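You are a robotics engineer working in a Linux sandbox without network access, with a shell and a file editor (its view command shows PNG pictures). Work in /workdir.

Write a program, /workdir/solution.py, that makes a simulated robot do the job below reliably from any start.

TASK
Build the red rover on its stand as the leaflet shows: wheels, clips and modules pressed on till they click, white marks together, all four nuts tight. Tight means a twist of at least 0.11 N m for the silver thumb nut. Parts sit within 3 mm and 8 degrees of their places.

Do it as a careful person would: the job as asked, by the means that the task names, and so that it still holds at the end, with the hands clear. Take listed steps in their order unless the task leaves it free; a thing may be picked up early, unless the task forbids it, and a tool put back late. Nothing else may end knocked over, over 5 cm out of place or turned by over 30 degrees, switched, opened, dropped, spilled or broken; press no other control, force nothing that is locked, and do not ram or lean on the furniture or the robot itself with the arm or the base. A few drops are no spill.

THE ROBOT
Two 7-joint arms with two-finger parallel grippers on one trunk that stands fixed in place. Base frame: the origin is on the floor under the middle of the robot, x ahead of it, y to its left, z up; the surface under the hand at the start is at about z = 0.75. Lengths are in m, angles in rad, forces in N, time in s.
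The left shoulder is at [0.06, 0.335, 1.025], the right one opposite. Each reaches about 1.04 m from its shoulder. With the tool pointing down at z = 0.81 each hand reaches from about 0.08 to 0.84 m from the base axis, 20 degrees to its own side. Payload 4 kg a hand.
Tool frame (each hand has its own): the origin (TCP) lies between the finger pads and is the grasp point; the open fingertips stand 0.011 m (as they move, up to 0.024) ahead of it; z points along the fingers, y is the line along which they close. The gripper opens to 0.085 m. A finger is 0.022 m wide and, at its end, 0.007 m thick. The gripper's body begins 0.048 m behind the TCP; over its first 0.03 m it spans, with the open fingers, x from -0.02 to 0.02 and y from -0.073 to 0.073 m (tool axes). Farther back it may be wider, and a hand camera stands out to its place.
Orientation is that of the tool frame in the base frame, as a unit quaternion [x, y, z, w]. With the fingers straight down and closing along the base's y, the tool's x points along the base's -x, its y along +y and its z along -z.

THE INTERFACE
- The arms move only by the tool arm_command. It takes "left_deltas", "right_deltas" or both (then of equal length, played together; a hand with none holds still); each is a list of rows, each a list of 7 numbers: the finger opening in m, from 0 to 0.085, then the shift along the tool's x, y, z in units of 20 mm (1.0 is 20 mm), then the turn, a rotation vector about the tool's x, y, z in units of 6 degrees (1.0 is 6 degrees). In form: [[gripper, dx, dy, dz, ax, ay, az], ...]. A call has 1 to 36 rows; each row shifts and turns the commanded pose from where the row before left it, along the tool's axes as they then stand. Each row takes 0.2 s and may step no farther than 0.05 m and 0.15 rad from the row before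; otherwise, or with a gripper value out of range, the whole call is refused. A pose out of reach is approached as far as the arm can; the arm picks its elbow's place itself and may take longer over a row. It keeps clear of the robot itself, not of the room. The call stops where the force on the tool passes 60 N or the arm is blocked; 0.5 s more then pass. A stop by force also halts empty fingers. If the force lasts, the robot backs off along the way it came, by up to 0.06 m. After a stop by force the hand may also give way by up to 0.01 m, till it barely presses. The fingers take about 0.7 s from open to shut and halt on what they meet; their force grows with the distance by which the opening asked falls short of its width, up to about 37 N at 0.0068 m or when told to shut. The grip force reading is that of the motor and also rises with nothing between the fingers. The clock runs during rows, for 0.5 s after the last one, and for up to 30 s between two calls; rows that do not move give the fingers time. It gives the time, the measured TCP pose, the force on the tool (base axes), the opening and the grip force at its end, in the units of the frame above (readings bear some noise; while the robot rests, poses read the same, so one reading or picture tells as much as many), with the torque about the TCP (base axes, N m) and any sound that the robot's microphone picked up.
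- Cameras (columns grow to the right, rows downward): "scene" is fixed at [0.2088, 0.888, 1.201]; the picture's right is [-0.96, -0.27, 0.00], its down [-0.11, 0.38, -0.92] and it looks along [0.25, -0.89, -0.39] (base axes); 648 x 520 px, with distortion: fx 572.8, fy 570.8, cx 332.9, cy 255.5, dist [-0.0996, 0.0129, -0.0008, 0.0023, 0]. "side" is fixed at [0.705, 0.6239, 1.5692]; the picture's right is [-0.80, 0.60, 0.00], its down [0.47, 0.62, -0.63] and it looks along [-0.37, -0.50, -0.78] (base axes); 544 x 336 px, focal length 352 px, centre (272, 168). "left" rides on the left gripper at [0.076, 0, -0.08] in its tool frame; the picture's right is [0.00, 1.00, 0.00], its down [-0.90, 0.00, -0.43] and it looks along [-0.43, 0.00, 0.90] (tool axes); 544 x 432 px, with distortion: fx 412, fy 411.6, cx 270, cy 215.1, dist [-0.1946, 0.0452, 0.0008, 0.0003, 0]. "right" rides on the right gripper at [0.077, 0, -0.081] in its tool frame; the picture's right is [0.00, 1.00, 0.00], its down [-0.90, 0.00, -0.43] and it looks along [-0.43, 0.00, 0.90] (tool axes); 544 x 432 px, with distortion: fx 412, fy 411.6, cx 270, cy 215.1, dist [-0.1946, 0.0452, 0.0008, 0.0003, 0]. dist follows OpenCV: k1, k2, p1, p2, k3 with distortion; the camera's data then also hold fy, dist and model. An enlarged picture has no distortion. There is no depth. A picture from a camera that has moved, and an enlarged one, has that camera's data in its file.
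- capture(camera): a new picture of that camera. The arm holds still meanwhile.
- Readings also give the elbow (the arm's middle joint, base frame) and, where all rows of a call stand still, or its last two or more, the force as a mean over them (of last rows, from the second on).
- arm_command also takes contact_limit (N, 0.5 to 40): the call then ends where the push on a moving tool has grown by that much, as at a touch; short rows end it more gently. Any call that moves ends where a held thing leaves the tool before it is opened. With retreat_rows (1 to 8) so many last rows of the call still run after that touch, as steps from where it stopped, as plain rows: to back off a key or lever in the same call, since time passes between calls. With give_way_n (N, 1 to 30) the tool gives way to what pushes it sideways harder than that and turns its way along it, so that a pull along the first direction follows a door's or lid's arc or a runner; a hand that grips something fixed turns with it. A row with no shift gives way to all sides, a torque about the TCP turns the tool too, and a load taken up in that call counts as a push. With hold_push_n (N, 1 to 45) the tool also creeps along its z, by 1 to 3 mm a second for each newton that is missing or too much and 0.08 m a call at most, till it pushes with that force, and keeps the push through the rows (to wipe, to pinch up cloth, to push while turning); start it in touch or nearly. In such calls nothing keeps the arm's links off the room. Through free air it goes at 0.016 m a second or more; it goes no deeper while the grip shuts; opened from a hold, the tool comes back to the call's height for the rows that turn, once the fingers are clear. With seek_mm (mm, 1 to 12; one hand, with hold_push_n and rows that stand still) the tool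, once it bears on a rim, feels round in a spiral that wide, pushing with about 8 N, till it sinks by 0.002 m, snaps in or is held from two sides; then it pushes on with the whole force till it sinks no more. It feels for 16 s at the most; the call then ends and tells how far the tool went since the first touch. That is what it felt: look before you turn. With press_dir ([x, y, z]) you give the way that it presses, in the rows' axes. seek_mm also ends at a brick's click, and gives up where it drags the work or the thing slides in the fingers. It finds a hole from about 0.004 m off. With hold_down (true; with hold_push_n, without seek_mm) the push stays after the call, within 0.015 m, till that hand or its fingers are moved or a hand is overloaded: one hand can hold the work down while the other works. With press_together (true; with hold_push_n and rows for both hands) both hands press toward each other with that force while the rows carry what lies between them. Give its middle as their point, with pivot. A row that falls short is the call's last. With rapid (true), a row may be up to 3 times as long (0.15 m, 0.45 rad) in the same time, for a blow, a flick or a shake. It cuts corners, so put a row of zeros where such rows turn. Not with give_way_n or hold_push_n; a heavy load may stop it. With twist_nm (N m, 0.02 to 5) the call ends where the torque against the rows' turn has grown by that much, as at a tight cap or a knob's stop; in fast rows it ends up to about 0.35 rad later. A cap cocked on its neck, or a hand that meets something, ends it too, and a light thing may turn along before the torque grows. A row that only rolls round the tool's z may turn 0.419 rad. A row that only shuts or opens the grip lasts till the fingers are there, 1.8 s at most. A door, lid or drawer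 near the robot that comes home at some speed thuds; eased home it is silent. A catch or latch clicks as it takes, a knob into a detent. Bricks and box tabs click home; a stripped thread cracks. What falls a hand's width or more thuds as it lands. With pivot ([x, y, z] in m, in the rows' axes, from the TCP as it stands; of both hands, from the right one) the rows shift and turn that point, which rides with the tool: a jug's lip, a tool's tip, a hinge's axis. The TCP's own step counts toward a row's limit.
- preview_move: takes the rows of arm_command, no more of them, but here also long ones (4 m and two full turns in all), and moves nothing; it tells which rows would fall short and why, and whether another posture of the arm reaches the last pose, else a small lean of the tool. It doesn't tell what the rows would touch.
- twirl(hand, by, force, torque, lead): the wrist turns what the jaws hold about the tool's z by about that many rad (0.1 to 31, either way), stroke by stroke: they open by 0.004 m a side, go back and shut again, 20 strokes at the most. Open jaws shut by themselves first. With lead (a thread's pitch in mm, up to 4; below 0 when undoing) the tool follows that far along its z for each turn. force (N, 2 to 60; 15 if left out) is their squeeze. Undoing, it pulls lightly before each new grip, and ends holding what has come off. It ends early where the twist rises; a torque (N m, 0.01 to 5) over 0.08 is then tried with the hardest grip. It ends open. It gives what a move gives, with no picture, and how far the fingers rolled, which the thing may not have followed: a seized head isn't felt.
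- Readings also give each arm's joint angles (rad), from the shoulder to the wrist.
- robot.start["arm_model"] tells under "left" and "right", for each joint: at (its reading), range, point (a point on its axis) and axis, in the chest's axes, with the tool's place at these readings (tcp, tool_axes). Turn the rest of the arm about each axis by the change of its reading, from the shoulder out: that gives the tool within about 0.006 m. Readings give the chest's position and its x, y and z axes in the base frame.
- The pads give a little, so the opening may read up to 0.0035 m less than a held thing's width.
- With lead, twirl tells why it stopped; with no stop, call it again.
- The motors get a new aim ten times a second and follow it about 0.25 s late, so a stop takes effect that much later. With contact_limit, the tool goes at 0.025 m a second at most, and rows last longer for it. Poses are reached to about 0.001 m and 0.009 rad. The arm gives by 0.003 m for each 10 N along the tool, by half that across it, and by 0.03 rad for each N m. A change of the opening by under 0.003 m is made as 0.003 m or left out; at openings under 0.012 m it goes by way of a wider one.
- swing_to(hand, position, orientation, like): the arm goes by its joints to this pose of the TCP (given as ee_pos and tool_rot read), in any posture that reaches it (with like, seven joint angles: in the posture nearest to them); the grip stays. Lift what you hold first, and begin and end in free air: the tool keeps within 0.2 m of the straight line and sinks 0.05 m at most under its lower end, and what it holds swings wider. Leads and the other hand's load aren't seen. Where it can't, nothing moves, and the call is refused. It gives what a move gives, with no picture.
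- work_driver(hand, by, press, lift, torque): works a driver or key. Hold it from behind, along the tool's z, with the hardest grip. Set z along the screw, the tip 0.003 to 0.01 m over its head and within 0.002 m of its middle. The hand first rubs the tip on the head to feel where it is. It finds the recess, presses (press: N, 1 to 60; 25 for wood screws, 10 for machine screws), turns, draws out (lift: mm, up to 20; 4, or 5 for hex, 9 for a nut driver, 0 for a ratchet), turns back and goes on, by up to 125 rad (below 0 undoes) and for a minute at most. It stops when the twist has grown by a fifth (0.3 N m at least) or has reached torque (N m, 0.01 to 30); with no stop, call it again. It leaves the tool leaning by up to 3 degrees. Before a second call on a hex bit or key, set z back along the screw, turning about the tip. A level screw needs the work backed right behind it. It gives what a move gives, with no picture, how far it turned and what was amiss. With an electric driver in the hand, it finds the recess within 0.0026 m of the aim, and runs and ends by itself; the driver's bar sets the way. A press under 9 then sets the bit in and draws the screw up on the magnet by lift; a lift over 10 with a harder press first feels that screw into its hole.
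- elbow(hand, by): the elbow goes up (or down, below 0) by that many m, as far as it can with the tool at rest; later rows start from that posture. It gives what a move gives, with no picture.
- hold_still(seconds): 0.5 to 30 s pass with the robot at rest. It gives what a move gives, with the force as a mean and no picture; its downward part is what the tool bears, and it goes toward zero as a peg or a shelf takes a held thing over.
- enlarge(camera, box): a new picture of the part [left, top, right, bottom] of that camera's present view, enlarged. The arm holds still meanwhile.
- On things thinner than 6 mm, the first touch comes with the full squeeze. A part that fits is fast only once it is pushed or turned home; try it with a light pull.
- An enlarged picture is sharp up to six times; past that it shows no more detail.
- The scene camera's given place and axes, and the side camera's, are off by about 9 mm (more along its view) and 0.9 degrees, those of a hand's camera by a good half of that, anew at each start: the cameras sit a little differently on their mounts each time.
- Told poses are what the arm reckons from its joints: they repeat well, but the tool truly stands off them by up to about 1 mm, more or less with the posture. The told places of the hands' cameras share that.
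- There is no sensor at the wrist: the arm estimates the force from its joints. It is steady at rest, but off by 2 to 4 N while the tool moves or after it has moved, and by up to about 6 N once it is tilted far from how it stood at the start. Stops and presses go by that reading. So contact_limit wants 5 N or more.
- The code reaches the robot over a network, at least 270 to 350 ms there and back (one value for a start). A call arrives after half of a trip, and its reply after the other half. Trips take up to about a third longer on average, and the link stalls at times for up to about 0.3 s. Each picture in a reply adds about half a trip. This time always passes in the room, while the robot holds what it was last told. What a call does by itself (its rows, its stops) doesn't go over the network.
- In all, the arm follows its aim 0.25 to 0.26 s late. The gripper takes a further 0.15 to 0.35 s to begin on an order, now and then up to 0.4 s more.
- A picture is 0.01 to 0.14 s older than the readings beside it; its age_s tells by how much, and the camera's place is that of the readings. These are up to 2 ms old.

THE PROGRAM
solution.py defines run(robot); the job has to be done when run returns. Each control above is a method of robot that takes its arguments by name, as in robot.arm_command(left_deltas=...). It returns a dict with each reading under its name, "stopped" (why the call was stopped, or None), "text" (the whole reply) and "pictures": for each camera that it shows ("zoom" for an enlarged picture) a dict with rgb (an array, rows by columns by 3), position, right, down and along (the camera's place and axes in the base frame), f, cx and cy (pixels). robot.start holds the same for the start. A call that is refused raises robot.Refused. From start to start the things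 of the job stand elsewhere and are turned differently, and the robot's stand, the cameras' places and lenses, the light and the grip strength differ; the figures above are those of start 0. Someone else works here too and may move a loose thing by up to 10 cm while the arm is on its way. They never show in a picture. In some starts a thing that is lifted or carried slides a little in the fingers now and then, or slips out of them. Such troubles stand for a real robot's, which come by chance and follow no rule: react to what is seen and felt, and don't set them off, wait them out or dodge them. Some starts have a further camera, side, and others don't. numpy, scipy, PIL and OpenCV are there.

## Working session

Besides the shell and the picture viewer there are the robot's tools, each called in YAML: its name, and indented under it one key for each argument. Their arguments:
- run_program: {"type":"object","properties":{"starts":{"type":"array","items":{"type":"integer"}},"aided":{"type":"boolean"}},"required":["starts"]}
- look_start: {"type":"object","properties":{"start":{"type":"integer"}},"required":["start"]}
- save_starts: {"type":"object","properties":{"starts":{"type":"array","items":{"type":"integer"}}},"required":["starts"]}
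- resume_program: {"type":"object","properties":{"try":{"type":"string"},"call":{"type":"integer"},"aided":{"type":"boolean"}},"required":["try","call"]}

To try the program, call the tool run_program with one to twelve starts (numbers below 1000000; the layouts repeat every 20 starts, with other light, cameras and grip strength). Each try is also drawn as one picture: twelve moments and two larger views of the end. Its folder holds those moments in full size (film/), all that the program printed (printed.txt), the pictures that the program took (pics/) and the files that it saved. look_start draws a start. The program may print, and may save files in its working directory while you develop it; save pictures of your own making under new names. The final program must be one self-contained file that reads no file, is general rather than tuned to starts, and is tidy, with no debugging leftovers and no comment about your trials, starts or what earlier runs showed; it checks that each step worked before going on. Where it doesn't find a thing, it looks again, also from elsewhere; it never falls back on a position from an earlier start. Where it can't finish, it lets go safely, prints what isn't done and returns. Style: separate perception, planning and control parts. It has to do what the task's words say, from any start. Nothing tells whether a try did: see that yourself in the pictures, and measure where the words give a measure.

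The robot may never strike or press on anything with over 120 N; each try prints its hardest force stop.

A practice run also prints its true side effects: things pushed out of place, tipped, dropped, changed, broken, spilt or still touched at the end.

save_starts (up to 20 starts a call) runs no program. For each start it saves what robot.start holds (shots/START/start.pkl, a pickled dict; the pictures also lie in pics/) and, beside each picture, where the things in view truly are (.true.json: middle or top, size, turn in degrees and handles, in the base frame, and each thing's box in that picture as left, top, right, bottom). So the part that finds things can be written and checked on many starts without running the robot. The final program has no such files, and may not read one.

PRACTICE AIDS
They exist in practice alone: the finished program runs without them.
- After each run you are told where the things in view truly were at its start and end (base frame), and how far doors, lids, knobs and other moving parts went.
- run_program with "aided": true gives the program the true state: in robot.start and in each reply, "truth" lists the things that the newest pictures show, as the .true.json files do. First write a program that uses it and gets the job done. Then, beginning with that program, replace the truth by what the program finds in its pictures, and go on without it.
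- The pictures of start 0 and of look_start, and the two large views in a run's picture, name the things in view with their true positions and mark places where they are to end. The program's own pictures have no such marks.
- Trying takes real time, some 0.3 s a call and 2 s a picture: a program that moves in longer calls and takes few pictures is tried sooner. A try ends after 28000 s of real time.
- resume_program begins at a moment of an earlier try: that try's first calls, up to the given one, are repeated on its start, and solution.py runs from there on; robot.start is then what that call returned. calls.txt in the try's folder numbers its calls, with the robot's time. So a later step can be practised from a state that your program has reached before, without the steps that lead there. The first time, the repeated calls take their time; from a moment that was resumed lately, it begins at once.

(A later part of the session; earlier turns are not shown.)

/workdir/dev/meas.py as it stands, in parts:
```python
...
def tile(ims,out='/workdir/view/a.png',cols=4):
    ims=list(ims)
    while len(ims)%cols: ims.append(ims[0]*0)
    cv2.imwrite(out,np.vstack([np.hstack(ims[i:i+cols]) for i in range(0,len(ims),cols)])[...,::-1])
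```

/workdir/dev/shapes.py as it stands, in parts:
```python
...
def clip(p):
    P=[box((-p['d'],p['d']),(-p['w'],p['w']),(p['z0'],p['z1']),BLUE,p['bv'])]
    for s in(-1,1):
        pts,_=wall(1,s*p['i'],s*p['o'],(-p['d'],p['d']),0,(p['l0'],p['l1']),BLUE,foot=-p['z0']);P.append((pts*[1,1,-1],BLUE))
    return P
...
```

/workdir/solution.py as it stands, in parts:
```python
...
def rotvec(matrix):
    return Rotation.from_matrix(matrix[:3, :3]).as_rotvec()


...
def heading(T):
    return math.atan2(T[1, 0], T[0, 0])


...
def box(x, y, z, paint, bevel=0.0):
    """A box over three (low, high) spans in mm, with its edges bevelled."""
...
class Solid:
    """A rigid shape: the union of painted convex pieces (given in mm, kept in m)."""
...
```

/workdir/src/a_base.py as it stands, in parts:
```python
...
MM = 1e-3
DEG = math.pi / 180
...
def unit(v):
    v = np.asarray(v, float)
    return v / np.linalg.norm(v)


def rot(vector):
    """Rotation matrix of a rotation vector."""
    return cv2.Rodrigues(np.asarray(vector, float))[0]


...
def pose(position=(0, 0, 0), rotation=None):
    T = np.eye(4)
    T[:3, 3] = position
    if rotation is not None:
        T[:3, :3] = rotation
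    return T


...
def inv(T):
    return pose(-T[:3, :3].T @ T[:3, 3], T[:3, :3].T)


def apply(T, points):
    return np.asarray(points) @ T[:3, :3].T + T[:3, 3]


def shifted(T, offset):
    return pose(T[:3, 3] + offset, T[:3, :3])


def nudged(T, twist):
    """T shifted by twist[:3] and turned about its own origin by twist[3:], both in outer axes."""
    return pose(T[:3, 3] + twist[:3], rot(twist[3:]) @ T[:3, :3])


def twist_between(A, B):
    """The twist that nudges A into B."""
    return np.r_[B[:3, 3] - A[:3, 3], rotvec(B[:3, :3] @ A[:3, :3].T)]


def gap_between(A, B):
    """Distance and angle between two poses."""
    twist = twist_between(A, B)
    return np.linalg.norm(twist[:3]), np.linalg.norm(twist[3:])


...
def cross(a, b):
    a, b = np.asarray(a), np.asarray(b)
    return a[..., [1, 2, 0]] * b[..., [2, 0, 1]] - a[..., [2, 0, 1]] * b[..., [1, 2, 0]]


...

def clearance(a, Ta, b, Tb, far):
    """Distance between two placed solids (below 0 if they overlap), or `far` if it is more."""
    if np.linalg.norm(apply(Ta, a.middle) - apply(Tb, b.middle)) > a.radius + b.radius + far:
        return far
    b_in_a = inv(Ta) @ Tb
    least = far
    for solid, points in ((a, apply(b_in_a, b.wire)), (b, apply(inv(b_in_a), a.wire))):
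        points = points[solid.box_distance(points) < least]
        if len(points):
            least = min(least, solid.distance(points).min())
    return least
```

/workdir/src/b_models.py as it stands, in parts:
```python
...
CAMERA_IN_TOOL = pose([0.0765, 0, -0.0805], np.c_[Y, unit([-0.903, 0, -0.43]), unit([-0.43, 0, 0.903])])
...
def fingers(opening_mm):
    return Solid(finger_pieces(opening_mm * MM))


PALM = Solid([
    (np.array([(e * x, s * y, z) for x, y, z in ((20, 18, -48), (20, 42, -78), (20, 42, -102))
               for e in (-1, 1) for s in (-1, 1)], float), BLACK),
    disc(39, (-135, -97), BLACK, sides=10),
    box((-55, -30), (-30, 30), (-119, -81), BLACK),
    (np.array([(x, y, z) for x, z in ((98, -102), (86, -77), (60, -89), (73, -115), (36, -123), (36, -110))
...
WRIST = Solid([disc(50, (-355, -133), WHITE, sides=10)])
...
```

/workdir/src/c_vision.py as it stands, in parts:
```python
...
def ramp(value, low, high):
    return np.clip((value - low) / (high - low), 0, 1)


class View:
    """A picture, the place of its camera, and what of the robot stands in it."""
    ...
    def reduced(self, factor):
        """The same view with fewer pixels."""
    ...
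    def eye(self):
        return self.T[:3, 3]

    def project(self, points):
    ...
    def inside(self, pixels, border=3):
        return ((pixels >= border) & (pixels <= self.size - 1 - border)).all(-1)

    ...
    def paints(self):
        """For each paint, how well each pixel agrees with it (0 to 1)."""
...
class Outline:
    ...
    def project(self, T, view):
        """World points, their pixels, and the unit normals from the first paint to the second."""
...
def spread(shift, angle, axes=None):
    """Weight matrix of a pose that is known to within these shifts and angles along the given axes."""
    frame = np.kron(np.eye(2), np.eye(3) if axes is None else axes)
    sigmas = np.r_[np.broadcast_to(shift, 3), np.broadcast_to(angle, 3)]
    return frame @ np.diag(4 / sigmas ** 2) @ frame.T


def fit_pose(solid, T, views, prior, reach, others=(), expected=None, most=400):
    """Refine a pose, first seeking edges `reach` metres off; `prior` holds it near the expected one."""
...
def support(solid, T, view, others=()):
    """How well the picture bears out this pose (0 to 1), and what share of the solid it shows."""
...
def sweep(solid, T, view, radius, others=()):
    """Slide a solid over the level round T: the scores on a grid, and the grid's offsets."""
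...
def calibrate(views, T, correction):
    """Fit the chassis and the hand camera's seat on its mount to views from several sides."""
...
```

View /workdir/view/leaflet.png

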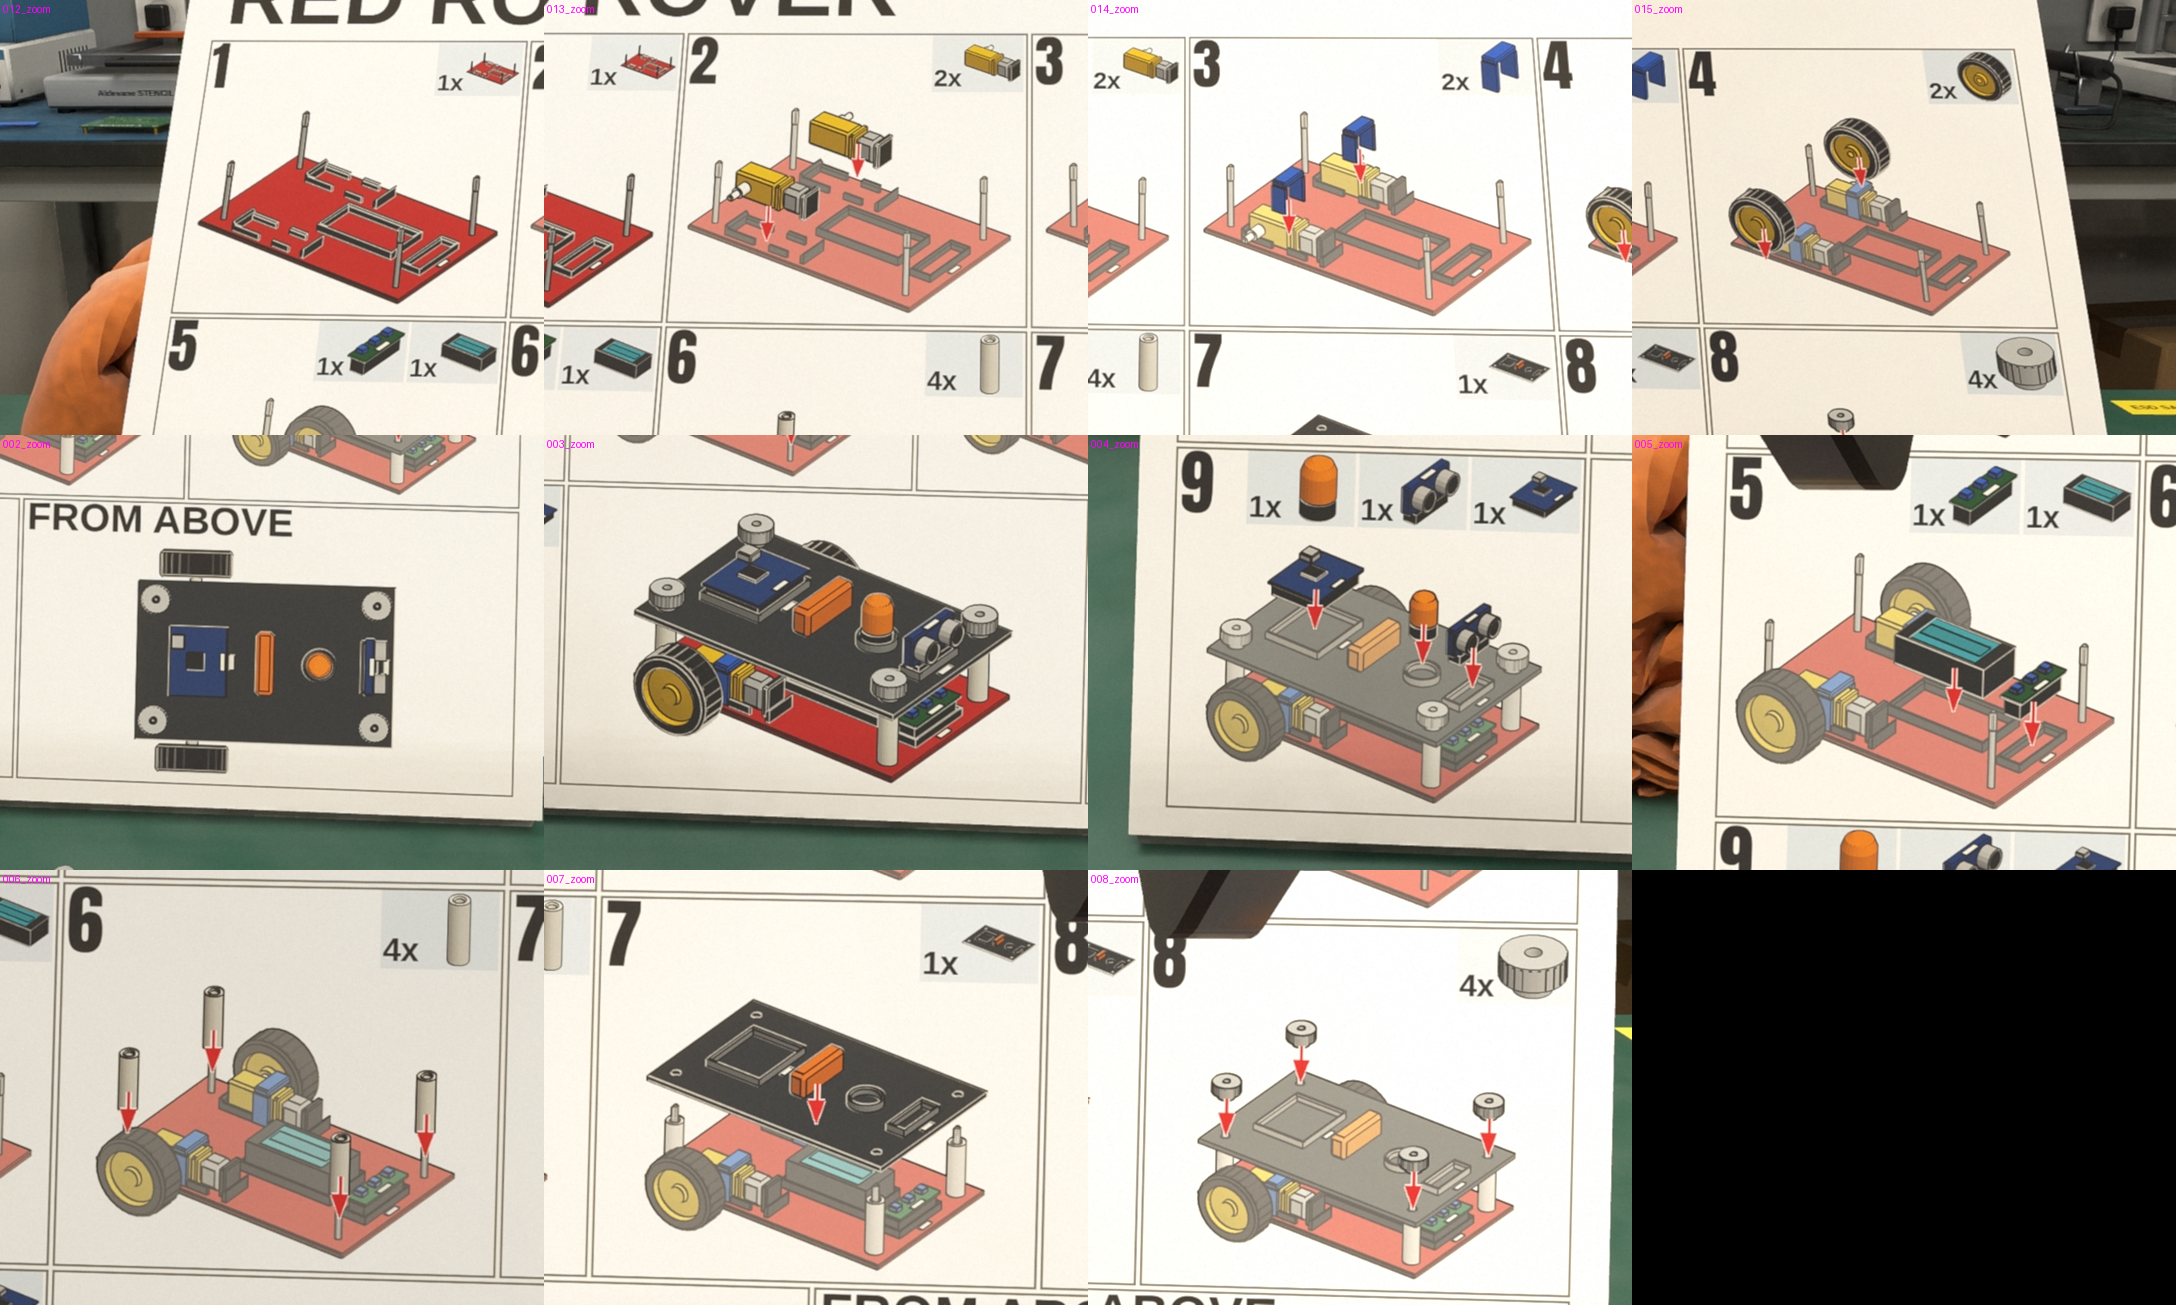

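View /workdir/view/side0.png

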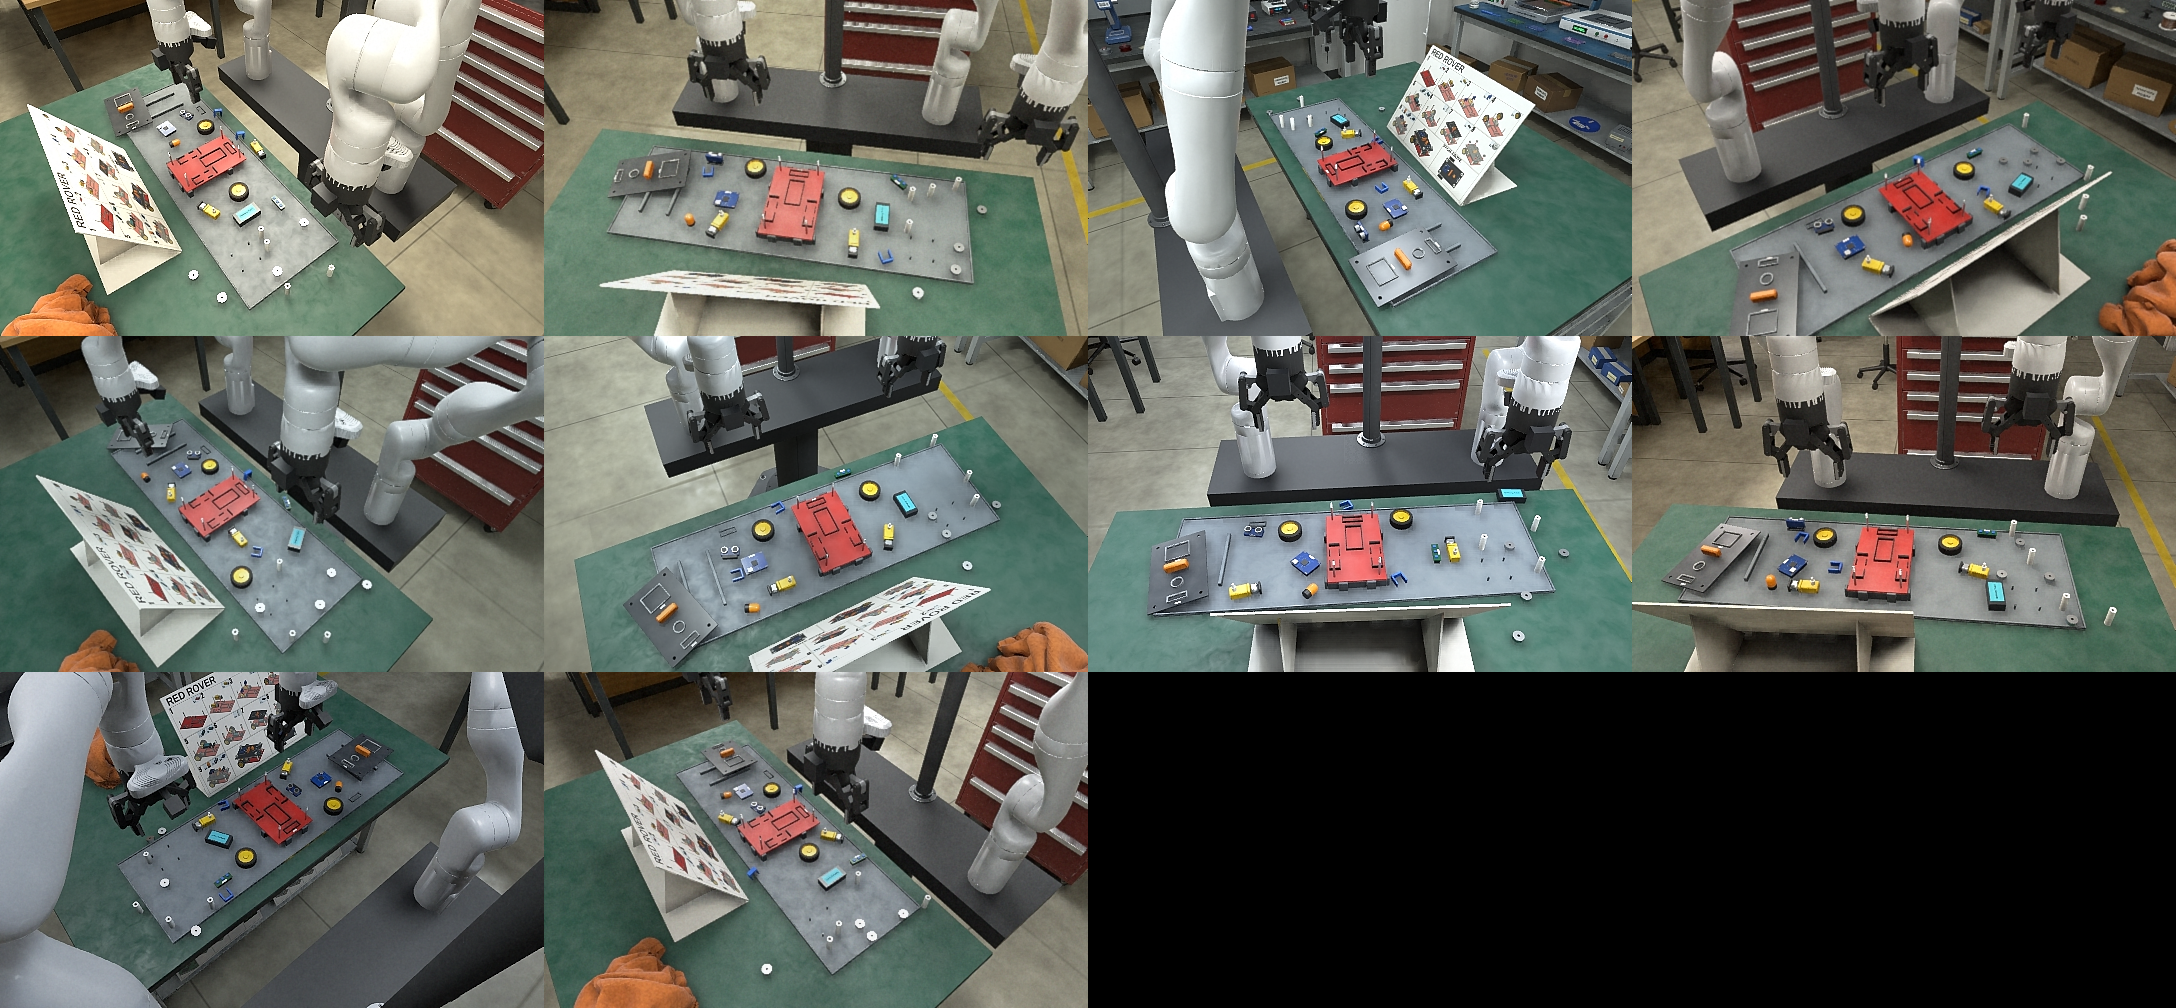

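```bash
cd /workdir; export OMP_NUM_THREADS=1; cat > dev/t2.py <<'E'
import pickle,numpy as np,json,glob
np.set_printoptions(precision=3,suppress=True,linewidth=200)
s=pickle.load(open('shots/0/start.pkl','rb'))
print([k for k in s]); 
for h in('left','right'):
    m=s['arm_model'][h]
    for k in m: print(h,k,np.array(m[k]).tolist())
for i in range(20):
    s=pickle.load(open(f'shots/{i}/start.pkl','rb'))
    print(i,np.array(s['left_ee_pos']),np.array(s['right_ee_pos']),np.array(s['chest position']),list(s['pictures']),np.array(s['pictures']['scene']['position']), np.round(s['left_joint angles'][6],1), np.round(s['right_joint angles'][6],1))
E
python3 dev/t2.py; cat shots/0/pics/000_scene.true.json | head -c 1500
```

```text
['stopped', 'text', 'clock', 'left_ee_pos', 'left_tool_rot', 'left_wrist_force', 'left_ft_torque', 'left_grip_width', 'left_grip_force', 'left_joint angles', 'left_elbow', 'right_ee_pos', 'right_tool_rot', 'right_wrist_force', 'right_ft_torque', 'right_grip_width', 'right_grip_force', 'right_joint angles', 'right_elbow', 'chest position', 'chest axes', 'pictures', 'arm_model']
left at [0.07662, 0.22009, 0.47682, 1.55788, -0.10105, 1.39068, -2.73074]
left range [[-3.05433, 3.05433], [-2.19911, 2.19911], [-3.05433, 3.05433], [0.03491, 2.53073], [-3.05433, 3.05433], [-2.04204, 2.04204], [-3.05433, 3.05433]]
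left point [[0.06, 0.33, -0.1284], [0.0604, 0.3354, 0.0], [0.1067, 0.3382, 0.2053], [0.1549, 0.3288, 0.41], [0.3454, 0.4044, 0.3716], [0.4411, 0.4457, 0.3524], [0.4407, 0.4455, 0.1849]]
left axis [[0.0, 0.0, -1.0], [0.0766, 0.9971, 0.0], [0.2177, -0.0167, 0.9759], [-0.3785, 0.9202, 0.1002], [0.9024, 0.3909, -0.1813], [-0.3973, 0.9177, 0.001], [-0.0024, 0.0001, -1.0]]
left slides [False, False, False, False, False, False, False]
left tcp [0.4404, 0.4455, 0.0429]
left tool_axes [[-1.0, 0.0023, 0.0024], [0.0023, 1.0, 0.0001], [-0.0024, 0.0001, -1.0]]
right at [0.34767, 0.44628, -0.37629, 1.39068, 0.16598, 1.33465, 2.40995]
right range [[-3.05433, 3.05433], [-2.19911, 2.19911], [-3.05433, 3.05433], [0.03491, 2.53073], [-3.05433, 3.05433], [-2.04204, 2.04204], [-3.05433, 3.05433]]
right point [[0.06, -0.33, -0.1284], [0.0618, -0.3351, 0.0], [0.1494, -0.3101, 0.1898], [0.2307, -0.2743, 0.3806], [0.378, -0.1345, 0.333], [0.4547, -0.0658, 0.3083], [0.4549, -0.0659, 0.1408]]
right axis [[0.0, 0.0, 1.0], [-0.3407, 0.9402, 0.0], [-0.4058, -0.147, -0.9021], [-0.6284, 0.7615, 0.1586], [-0.7256, -0.6474, 0.2332], [-0.6661, 0.7459, -0.0022], [-0.002, 0.0011, 1.0]]
right slides [False, False, False, False, False, False, False]
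right tcp [0.4552, -0.0661, -0.0012]
right tool_axes [[-1.0, 0.0027, -0.002], [0.0027, 1.0, -0.0011], [0.002, -0.0011, -1.0]]
0 [0.441 0.445 1.067] [ 0.455 -0.066  1.024] [-0.    -0.     1.025] ['scene', 'right', 'left', 'side'] [0.209 0.888 1.201] -2.7 2.4
1 [0.494 0.385 1.054] [ 0.439 -0.136  1.076] [-0.    -0.     1.025] ['scene', 'right', 'left', 'side'] [-0.087  1.078  1.393] -2.9 2.5
2 [0.498 0.217 1.049] [ 0.432 -0.155  1.106] [0.    0.    1.025] ['scene', 'right', 'left', 'side'] [0.267 0.874 1.08 ] 2.6 2.6
3 [0.444 0.313 1.041] [ 0.452 -0.083  1.097] [0.    0.    1.025] ['scene', 'right', 'left', 'side'] [ 0.03  -0.883  1.178] 2.6 2.5
4 [0.427 0.336 1.107] [ 0.536 -0.089  1.019] [-0.     0.     1.025] ['scene', 'right', 'left', 'side'] [-0.146  1.185  1.237] 2.5 2.5
5 [0.45  0.094 1.071] [ 0.455 -0.297  1.08 ] [-0.     0.     1.025] ['scene', 'right', 'left', 'side'] [ 0.098 -1.014  1.173] 2.5 2.5
6 [0.507 0.198 1.053] [ 0.418 -0.194  1.118] [ 0.    -0.     1.025] ['scene', 'right', 'left', 'side'] [ 0.129 -0.969  1.213] 2.6 2.6
7 [0.442 0.127 1.096] [ 0.49  -0.236  1.062] [0.    0.    1.025] ['scene', 'right', 'left', 'side'] [ 0.142 -1.062  1.178] 2.5 2.5
8 [0.439 0.137 1.083] [ 0.491 -0.234  1.02 ] [ 0.    -0.     1.025] ['scene', 'right', 'left', 'side'] [0.135 0.661 1.157] 2.5 2.5
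9 [0.44  0.134 1.088] [ 0.46  -0.289  1.087] [-0.     0.     1.025] ['scene', 'right', 'left', 'side'] [ 0.066 -1.078  1.111] 2.5 2.5
10 [0.451 0.436 1.057] [ 0.373 -0.052  1.12 ] [-0.    -0.     1.025] ['scene', 'right', 'left', 'side'] [-0.225  1.15   1.135] -2.5 2.4
11 [0.492 0.229 1.023] [ 0.439 -0.137  1.067] [-0.    -0.     1.025] ['scene', 'right', 'left', 'side'] [0.102 0.837 1.184] 2.7 2.5
12 [0.433 0.154 1.111] [ 0.498 -0.218  1.043] [-0.     0.     1.025] ['scene', 'right', 'left', 'side'] [ 0.235 -1.069  1.096] 2.6 2.4
13 [0.456 0.295 1.093] [ 0.444 -0.12   1.04 ] [ 0.    -0.     1.025] ['scene', 'right', 'left', 'side'] [-0.024  0.749  1.23 ] 2.8 2.4
14 [0.449 0.099 1.04 ] [ 0.408 -0.211  1.085] [ 0.    -0.     1.025] ['scene', 'right', 'left', 'side'] [ 0.04  -1.048  1.143] 2.4 2.6
15 [0.446 0.113 1.079] [ 0.412 -0.204  1.12 ] [-0.     0.     1.025] ['scene', 'right', 'left', 'side'] [0.171 0.732 1.246] 2.5 2.5
16 [0.447 0.105 1.078] [ 0.455 -0.298  1.072] [ 0.    -0.     1.025] ['scene', 'right', 'left', 'side'] [ 0.175 -1.034  1.264] 2.5 2.5
17 [0.524 0.141 1.011] [ 0.439 -0.319  1.105] [0.    0.    1.025] ['scene', 'right', 'left', 'side'] [ 0.061 -1.083  1.305] 2.5 2.6
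18 [0.412 0.204 1.079] [ 0.426 -0.172  1.114] [ 0.    -0.     1.025] ['scene', 'right', 'left', 'side'] [ 0.117 -0.992  1.201] 2.7 2.5
19 [0.482 0.322 1.032] [ 0.523 -0.146  1.019] [-0.    -0.     1.025] ['scene', 'right', 'left', 'side'] [ 0.036 -0.904  1.2  ] 2.6 2.5
{"time_s": 0.0, "things": [{"name": "gear motor", "centre": [0.303, 0.011, 0.77], "size": [0.065, 0.022, 0.039], "yaw": 82.0, "tilt": 0, "foot_top_z": [0.75, 0.789], "box": [400, 277, 424, 311]}, {"name": "gear motor", "centre": [0.539, 0.11, 0.775], "size": [0.065, 0.022, 0.039], "yaw": -70.0, "tilt": 0, "foot_top_z": [0.755, 0.794], "box": [254, 290, 269, 317]}, {"name": "rover battery", "centre": [0.465, 0.185, 0.766], "size": [0.068, 0.034, 0.022], "yaw": 180.0, "tilt": 0, "foot_top_z": [0.755, 0.777], "box": [264, 316, 314, 345]}, {"name": "deck spacer", "centre": [0.505, 0.408, 0.771], "size": [0.013, 0.013, 0.042], "yaw": -57.0, "tilt": 0, "foot_top_z": [0.75, 0.792], "box": [190, 395, 204, 430]}, {"name": "deck spacer", "centre": [0.396, 0.436, 0.771], "size": [0.013, 0.013, 0.042], "yaw": -84.0, "tilt": 0, "foot_top_z": [0.75, 0.792], "box": [268, 428, 282, 465]}, {"name": "deck spacer", "centre": [0.469, 0.256, 0.776], "size": [0.013, 0.013, 0.042], "yaw": 40.0, "tilt": 0, "foot_top_z": [0.755, 0.797], "box": [265, 333, 276, 364]}, {"name": "deck spacer", "centre": [0.478, 0.294, 0.776], "size": [0.013, 0.013, 0.042], "yaw": 83.0, "tilt": 0, "foot_top_z": [0.755, 0.797], "box": [248, 346, 260, 378]}, {"name": "rover deck", "centre": [0.557, -0.402, 0.777], "size": [0.2, 0.126, 0.024], "yaw": 80.0, "tilt": 6, "foot_top_z": [0.756, 0.797], "box": [291, 196, 371, 224]}, {"name": "drive wheel", "centre": [0.384, -0.17, 0.766], "size": [0.056, 0.056, 0.022], "yaw": -70.0
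```

```bash
cd /workdir; export OMP_NUM_THREADS=1
cat > dev/build.py <<'E'
"""python3 dev/build.py [extra.py ...]: concatenate src/*.py (and dev extras) into solution.py"""
import sys,glob,re
parts=[]
for f in sorted(glob.glob('/workdir/src/[a-z]_*.py'))+sys.argv[1:]:
    t=re.sub(r'^from [a-z]_\w+ import \*\n+','',open(f).read(),flags=re.M)
    parts.append(t.strip('\n'))
open('/workdir/solution.py','w').write('\n\n\n'.join(parts)+'\n')
compile(open('/workdir/solution.py').read(),'solution.py','exec')
print(sum(p.count('\n')+3 for p in parts),'lines')
E
python3 - <<'E'
import re
p='/workdir/src/a_base.py';t=open(p).read()
t=t.replace('''    if np.linalg.norm(apply(Ta, a.middle) - apply(Tb, b.middle)) > a.radius + b.radius + far:
        return far
    b_in_a = inv(Ta) @ Tb
    least = far
    for solid, points in ((a, apply(b_in_a, b.wire)), (b, apply(inv(b_in_a), a.wire))):
''','''    b_in_a, a_in_b = inv(Ta) @ Tb, inv(Tb) @ Ta
    if a.box_gap(b, b_in_a) > far or b.box_gap(a, a_in_b) > far:
        return far
    least = far
    for solid, points in ((a, apply(b_in_a, b.wire)), (b, apply(a_in_b, a.wire))):
''')
t=t.replace('''

def clearance(''','''
    def box_gap(self, other, T):
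        """A lower bound on the distance from another solid that stands at T in this one's frame."""
        reach = self.high - self.middle + np.abs(T[:3, :3]) @ (other.high - other.middle)
        return (np.abs(apply(T, other.middle) - self.middle) - reach).max()


def clearance(''')
open(p,'w').write(t)
E
cat > src/e_kinematics.py <<'E'
from c_vision import *


# ======================================================================================
# Planning: reach and routes
# ======================================================================================

DOWN = np.diag([-1.0, 1.0, -1.0])
ROW_SHIFT, ROW_TURN = 0.04, 0.13


def upright_tool(yaw, tilt=0.0):
    """Fingers down, leaning by `tilt` the way that the hand's camera looks, which is `yaw`."""
    return rot(yaw * Z) @ rot(-tilt * Y) @ DOWN


def backed_off(T, distance):
    return shifted(T, -distance * T[:3, 2])


def straight(A, B, shift=ROW_SHIFT, angle=ROW_TURN):
    """Poses from A (left out) to B."""
    twist = twist_between(A, B)
    count = max(1, math.ceil(np.linalg.norm(twist[:3]) / shift), math.ceil(np.linalg.norm(twist[3:]) / angle))
    return [nudged(A, twist * (i + 1) / count) for i in range(count)]


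class Chain:
    """The kinematics of one arm, worked for many postures at once."""

    EASY = np.array([0, 0.5, 0, 1.4, 0, 1.2, 0])
    SWIVEL, ROLL = 2, 6

    def __init__(self, model, chest):
        self.at, self.limits = np.array(model["at"]), np.array(model["range"])
        self.limits[3, 0], self.limits[5, 0] = 0.25, 0.1
        self.points = apply(chest, model["point"])
        self.axes = np.array([unit(chest[:3, :3] @ axis) for axis in model["axis"]])
        self.skews = np.array([np.cross(np.eye(3), axis) for axis in self.axes])
        u, _, vt = np.linalg.svd(np.transpose(model["tool_axes"]))
        self.tool = chest @ pose(model["tcp"], u @ vt)

    def forward(self, q):
        """Tool poses, and a point and the axis of each joint."""
        angles = (np.atleast_2d(q) - self.at)[..., None, None]
        turns = np.eye(3) + np.sin(angles) * self.skews + (1 - np.cos(angles)) * (self.skews @ self.skews)
        R, t = np.eye(3), np.zeros(3)
        points, axes = np.empty((2, len(angles), 7, 3))
        for j in range(7):
            points[:, j], axes[:, j] = R @ self.points[j] + t, R @ self.axes[j]
            R = R @ turns[:, j]
            t = points[:, j] - R @ self.points[j]
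        T = np.tile(np.eye(4), (len(angles), 1, 1))
        T[:, :3, :3], T[:, :3, 3] = R @ self.tool[:3, :3], R @ self.tool[:3, 3] + t
        return T, points, axes

    def solve(self, goals):
        """Elbow-up postures for these tool poses, and their strain (inf where out of reach)."""
        goals = np.reshape(goals, (-1, 4, 4))
        q = np.tile(self.EASY, (len(goals), 1))
        for _ in range(22):
            T, points, axes = self.forward(q)
            error = np.c_[goals[:, :3, 3] - T[:, :3, 3], 0.3 * cross(T[:, :3, 2], goals[:, :3, 2])]
            swings = axes - (axes * T[:, None, :3, 2]).sum(2, keepdims=True) * T[:, None, :3, 2]
            J = np.concatenate([cross(axes, T[:, None, :3, 3] - points), 0.3 * swings], 2)
            J[:, [self.SWIVEL, self.ROLL]] = 0
            step = np.linalg.solve(J @ J.transpose(0, 2, 1) + 2e-4 * np.eye(7), J @ error[..., None])[..., 0]
            q = np.clip(q + step / np.maximum(1, np.abs(step).max(1) / 0.45)[:, None], *self.limits.T)
        T, points, axes = self.forward(q)
        q[:, self.ROLL] = np.arctan2((cross(T[:, :3, 0], goals[:, :3, 0]) * axes[:, self.ROLL]).sum(1),
                                     (T[:, :3, 0] * goals[:, :3, 0]).sum(1))
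        room = np.minimum(q - self.limits[:, 0], self.limits[:, 1] - q)
        strain = (ramp(room, 0.55, 0.1) ** 2).sum(1) + ramp(points[:, 5, 0], 0.22, 0.14)
        usable = (np.linalg.norm(error, axis=1) < 0.002) & (room.min(1) > 0.1) & (points[:, 5, 0] > 0.14)
        return q, np.where(usable, strain, np.inf)

    def arc(self, A, q_from, B, q_to):
        """Poses from A (left out) to B as the joints would sweep them, kept from sagging."""
        shares = np.linspace(0, 1, 101)
        T = self.forward(q_from + shares[:, None] * (q_to - q_from))[0]
        first, last = twist_between(T[0], A), twist_between(T[-1], B)
        path = [A]
        for share, swept in zip(shares[1:-1], T[1:-1]):
            swept = nudged(swept, first + share * (last - first))
            swept[2, 3] = A[2, 3] + share * (B[2, 3] - A[2, 3])
            distance, angle = gap_between(path[-1], swept)
            if distance > 0.75 * ROW_SHIFT or angle > 0.75 * ROW_TURN:
                path += straight(path[-1], swept)
        return path[1:] + straight(path[-1], B)


def hand_solids(opening, load=None):
    """The hand, and what it holds, as (solid, pose in the tool frame) pairs."""
    solids = [(solid, np.eye(4)) for solid in (fingers(round(opening / MM)), PALM, WRIST)]
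    return solids + [load] if load else solids


def room_round(solids, T, obstacles, far):
    """The least distance from solids that ride on T to the obstacles, up to `far`."""
    least = far
    for solid, local in solids:
        placed = T @ local
        for obstacle, where in obstacles:
            least = clearance(solid, placed, obstacle, where, least)
            if least <= 0:
                return least
    return least


def route(chain, A, q_from, B, solids, obstacles):
    """A clear way from one free pose to another, lifted as little as it has to be; or None."""
    (q_to,), (strain,) = chain.solve(B)
    if not np.isfinite(strain):
        return None
    margin = 0.9 * min(room_round(solids, T, obstacles, 0.02) for T in (A, B))
    arc = chain.arc(A, q_from, B, q_to)
    for rise, retreat in itertools.product((0, 0.02, 0.04, 0.07, 0.1, 0.15, 0.2), (0, 0.05, 0.1)):
        offset = rise * Z - retreat * X
        crossing = [shifted(T, offset) for T in [A, *arc]]
        if all(room_round(solids, T, obstacles, margin) >= margin for T in crossing[::-1]):
            path = straight(A, crossing[0]) + crossing[1:] + straight(crossing[-1], B) if offset.any() else arc
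            if all(room_round(solids, T, obstacles, margin) > 0.5 * margin for T in path):
                return path
    return None


def viewpoints(chain, target, distance, yaw, slant):
    """Reachable tool poses whose camera faces the target, those nearest to the wanted view first."""
    askew = math.acos(CAMERA_IN_TOOL[2, 2])
    poses, costs = [], []
    for swing, lean in itertools.product(np.arange(-180, 180, 15) * DEG, np.array([0, -12, 12, 24, 36]) * DEG):
        R = upright_tool(yaw + swing, slant + lean - askew)
        poses.append(pose(target - R @ (CAMERA_IN_TOOL[:3, 3] + distance * CAMERA_IN_TOOL[:3, 2]), R))
        costs.append(abs(swing) + 2 * abs(lean))
    costs = costs + chain.solve(poses)[1]
    return [poses[i] for i in np.argsort(costs) if np.isfinite(costs[i])]
E
cat > dev/t3.py <<'E'
import sys,pickle,time;sys.path[:0]=['/workdir/src']
from e_kinematics import *
np.set_printoptions(precision=3,suppress=True,linewidth=200)
s=pickle.load(open('/workdir/shots/0/start.pkl','rb'))
for h in('left','right'):
    c=Chain(s['arm_model'][h],pose(s['chest position']))
    rng=np.random.default_rng(0);q=rng.uniform([-1.2,0,0,.5,-2,.3,-2.9],[1.2,1.2,0,2.3,2,1.9,2.9],(1000,7));T,P,A=c.forward(q)
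    ok=(T[:,2,2]<-.4)&(P[:,5,0]>.15);t=time.time();q2,st=c.solve(T[ok]);print(ok.sum(),np.isfinite(st).sum(),(np.abs(q2-q[ok]).max(1)<.02).sum(),time.time()-t)
    print(q[ok][~np.isfinite(st)][:5])
    t=time.time();v=viewpoints(c,np.array([.46,-.03,.78]),.3,0,.4);print(len(v),time.time()-t)
E
python3 dev/t3.py
```

```text
552 552 552 0.0332334041595459
[]
98 0.012235403060913086
552 552 552 0.03330659866333008
[]
99 0.011949777603149414
```

```bash
cd /workdir; export OMP_NUM_THREADS=1
cat > src/g_arm.py <<'E'
from e_kinematics import *


# ======================================================================================
# Control: one arm and its camera
# ======================================================================================

class Setback(Exception):
    """A step did not go as planned."""


class Arm:
    LONGEST_CALL = 36

    def __init__(self, robot, side):
        self.robot, self.side = robot, side
        self.outward = Y if side == "left" else -Y
        start = robot.start
        self.chain = Chain(start["arm_model"][side], pose(start["chest position"], np.transpose(start["chest axes"])))
        self.correction, self.bias = np.eye(4), np.zeros(3)
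        self.opening = FULLY_OPEN
        self.note(start)

    def note(self, reply):
        self.reply = reply
        self.T = pose(self.reading("ee_pos") + self.bias, Rotation.from_quat(self.reading("tool_rot")).as_matrix())
        self.q, self.width = self.reading("joint angles"), float(self.reading("grip_width"))
        self.force = self.reading("wrist_force")
        return reply

    def reading(self, name):
        return np.array(self.reply[f"{self.side}_{name}"])

    def rows(self, path):
        steps = [inv(A) @ B for A, B in zip([self.T, *path], path)]
        return [[self.opening, *(step[:3, 3] / 0.02).tolist(), *(rotvec(step) / (6 * DEG)).tolist()] for step in steps]

    def follow(self, path, **options):
        """Play a path of poses; returns why it was stopped, or None."""
        for first in range(0, len(path), self.LONGEST_CALL):
            part = path[first:first + self.LONGEST_CALL]
            rows = self.rows(straight(self.T, part[0], 0.049, 0.149) + part[1:])
            for at in range(0, len(rows), self.LONGEST_CALL):
                self.note(self.robot.arm_command(**{f"{self.side}_deltas": rows[at:at + self.LONGEST_CALL]}, **options))
                if self.reply["stopped"]:
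                    return self.reply["stopped"]
        return None

    def reaches(self, path):
        stride = math.ceil(len(path) / self.LONGEST_CALL)
        reply = self.robot.preview_move(**{f"{self.side}_deltas": self.rows(path[::-stride][::-1])})
        return "fall short" not in reply["text"]

    def swing(self, goal):
        """Go by the joints, which also brings the elbow back up."""
        self.note(self.robot.swing_to(hand=self.side, position=(goal[:3, 3] - self.bias).tolist(),
                                      orientation=Rotation.from_matrix(goal[:3, :3]).as_quat().tolist(),
                                      like=self.chain.solve(goal)[0][0].tolist()))

    def view(self, picture):
        return View(picture, self.correction, self.bias, [(fingers(round(self.width / MM)), self.T)])

    def capture(self):
        self.latest = self.robot.capture(camera=self.side)["pictures"][self.side]
        return self.view(self.latest)
E
cat > dev/x1.py <<'E'
import pickle
LOG=[]
def red_spot(views,level):
    xs,ys=np.arange(0.15,0.9,0.005),np.arange(-0.6,0.6,0.005)
    grid=np.stack([*np.meshgrid(xs,ys,indexing='ij'),np.full((len(xs),len(ys)),level)],-1)
    red,seen=np.zeros((2,*grid.shape[:2]),np.float32)
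    for v in views:
        px=v.project(grid);ins=v.inside(px);u,w=np.clip(np.round(px),0,v.size-1).astype(int).transpose(2,0,1)
        red+=ins*v.paints[RED,w,u];seen+=ins
    m=red/np.maximum(seen,1)
    s=cv2.GaussianBlur(m,(0,0),9)-cv2.GaussianBlur(m,(0,0),24)
    return grid[np.unravel_index(s.argmax(),s.shape)]
def first_fit(view,c):
    small=view.reduced(.4);best=[]
    for yaw in np.arange(0,360,6)*DEG:
        T=pose(c,rot(yaw*Z));s,g=sweep(CHASSIS,T,small,.06);i=np.unravel_index(s.argmax(),s.shape);best.append((s[i],shifted(T,[*g[i],0])))
    best.sort(key=lambda b:-b[0]);res=[]
    for s,T in best[:6]:
        T=fit_pose(CHASSIS,T,[view],spread(.02,[.03,.03,.2]),.008);res.append((support(CHASSIS,T,view)[0],s,T))
    res.sort(key=lambda b:-b[0]);print([(round(a,2),round(float(b),2),round(heading(T)/DEG)) for a,b,T in res])
    T=res[0][2];return pose(T[:3,3],rot(heading(T)*Z))
def run(robot):
    arms={s:Arm(robot,s) for s in('left','right')}
    c=red_spot([View(p) for p in robot.start['pictures'].values()],.781);print('red',c)
    obst=[(Solid([box((-500,500),(-900,900),(-100,90),BARE)]),pose(c)),(Solid([box((190,500),(-900,900),(0,220),BARE)]),pose(c))]
    def go(a,G):
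        if room_round(hand_solids(a.opening),G,obst,.02)<.012: return False
        p=route(a.chain,a.T,a.q,G,hand_solids(a.opening),obst)
        if p is None: return False
        t=a.reply['clock']
        if a.reaches(p): st=a.follow(p);how='rows'
        else: a.swing(G);how='swing';st=None
        print(a.side,how,len(p),st,'dt %.1f'%(a.reply['clock']-t),'err',np.round(twist_between(a.T,G)*1e3,1),'dq',np.round(a.q-a.chain.solve(G)[0][0],2))
        return True
    def look(a,P,d,yaw,sl,tag):
        for G in viewpoints(a.chain,P,d,yaw*DEG,sl*DEG)[:40]:
            if go(a,G): break
        else: print('no view',tag);return
        v=a.capture();LOG.append(dict(tag=tag,hand=a.side,T=a.T,q=a.q,pic=a.latest));return v
    def park(a): go(a,pose(np.array([.3,0,1.1])+.55*a.outward,upright_tool(-100*DEG if a.side=='left' else -170*DEG)))
    park(arms['left']);T=None;cal={}
    for a in(arms['right'],arms['left']):
        sg=1 if a.side=='right' else -1
        vs=[]
        for yaw,sl in[(0,25),(-90,30),(-180,25),(-270,40)]:
            v=look(a,c,.32,yaw,sl,'chassis')
            if v: vs.append(v)
            if T is None: T=first_fit(v,c);c=T[:3,3].copy()
        T,a.correction=calibrate(vs,T,np.eye(4));cal[a.side]=(T,a.correction)
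        print(a.side,T[:3,3].round(4),round(heading(T)/DEG,2),a.correction[:3,3].round(4),[round(support(CHASSIS,T,v)[0],2) for v in vs])
        for dx,yaw,ys in[(-.08,-180,(.1,.28,.46)),(.1,0,(.46,.28,.1))]:
            for y in ys: look(a,np.array([c[0]+dx,c[1],.755])+y*a.outward,.38,yaw,20,'survey')
        if a.side=='right':
            look(a,np.array([c[0]+.22,c[1]-.03,.86]),.5,0,55,'leaflet')
            G=a.T
            for d in([.0003,0,0],[0,.0005,0],[0,0,.001],[0,0,0],[0,0,0],[-.001,0,0],[0,-.0003,0]):
                T0=a.T;a.follow([shifted(a.T,d)]);print('small',d,np.round(twist_between(T0,a.T)*1e3,2))
            for i in range(3): a.follow([G]);print('back',np.round(twist_between(G,a.T)*1e3,2))
        park(a)
    pickle.dump(dict(log=LOG,cal=cal),open('survey.pkl','wb'))
E
python3 dev/build.py dev/x1.py
cat > dev/t4.py <<'E'
import sys,pickle,time;sys.path[:0]=['/workdir']
from solution import *
for i in range(20):
    s=pickle.load(open(f'/workdir/shots/{i}/start.pkl','rb'))
    print(i,red_spot([View(p) for k,p in s['pictures'].items() if k!='side'],.781).round(3),red_spot([View(s['pictures']['scene'])],.781).round(3),red_spot([View(p) for k,p in s['pictures'].items()],.781).round(3))
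E
python3 dev/t4.py
```

```text
943 lines
0 [ 0.46  -0.025  0.781] [ 0.465 -0.01   0.781] [ 0.46  -0.025  0.781]
1 [ 0.47  -0.045  0.781] [ 0.48  -0.05   0.781] [ 0.465 -0.04   0.781]
2 [ 0.46  -0.1    0.781] [ 0.47  -0.13   0.781] [ 0.465 -0.09   0.781]
3 [ 0.455 -0.04   0.781] [ 0.46  -0.055  0.781] [ 0.46  -0.04   0.781]
4 [0.375 0.01  0.781] [0.375 0.005 0.781] [0.395 0.015 0.781]
5 [ 0.565 -0.145  0.781] [ 0.575 -0.165  0.781] [ 0.565 -0.145  0.781]
6 [ 0.39  -0.085  0.781] [ 0.41  -0.09   0.781] [ 0.395 -0.085  0.781]
7 [ 0.385 -0.15   0.781] [ 0.39  -0.16   0.781] [ 0.4   -0.14   0.781]
8 [ 0.51  -0.185  0.781] [ 0.505 -0.185  0.781] [ 0.51  -0.185  0.781]
9 [ 0.4   -0.135  0.781] [ 0.4   -0.145  0.781] [ 0.41  -0.135  0.781]
10 [0.415 0.    0.781] [ 0.41  -0.005  0.781] [ 0.41  -0.005  0.781]
11 [ 0.505 -0.015  0.781] [0.51  0.01  0.781] [ 0.505 -0.02   0.781]
12 [ 0.455 -0.085  0.781] [ 0.465 -0.09   0.781] [ 0.44  -0.09   0.781]
13 [ 0.4   -0.085  0.781] [ 0.4   -0.09   0.781] [ 0.405 -0.08   0.781]
14 [ 0.5   -0.195  0.781] [ 0.485 -0.215  0.781] [ 0.5   -0.19   0.781]
15 [ 0.515 -0.19   0.781] [ 0.535 -0.195  0.781] [ 0.52  -0.19   0.781]
16 [ 0.505 -0.175  0.781] [ 0.505 -0.165  0.781] [ 0.51  -0.175  0.781]
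17 [ 0.41  -0.175  0.781] [ 0.415 -0.165  0.781] [ 0.405 -0.175  0.781]
18 [ 0.455 -0.14   0.781] [ 0.445 -0.145  0.781] [ 0.455 -0.135  0.781]
19 [ 0.395 -0.04   0.781] [ 0.405 -0.04   0.781] [ 0.405 -0.035  0.781]
```

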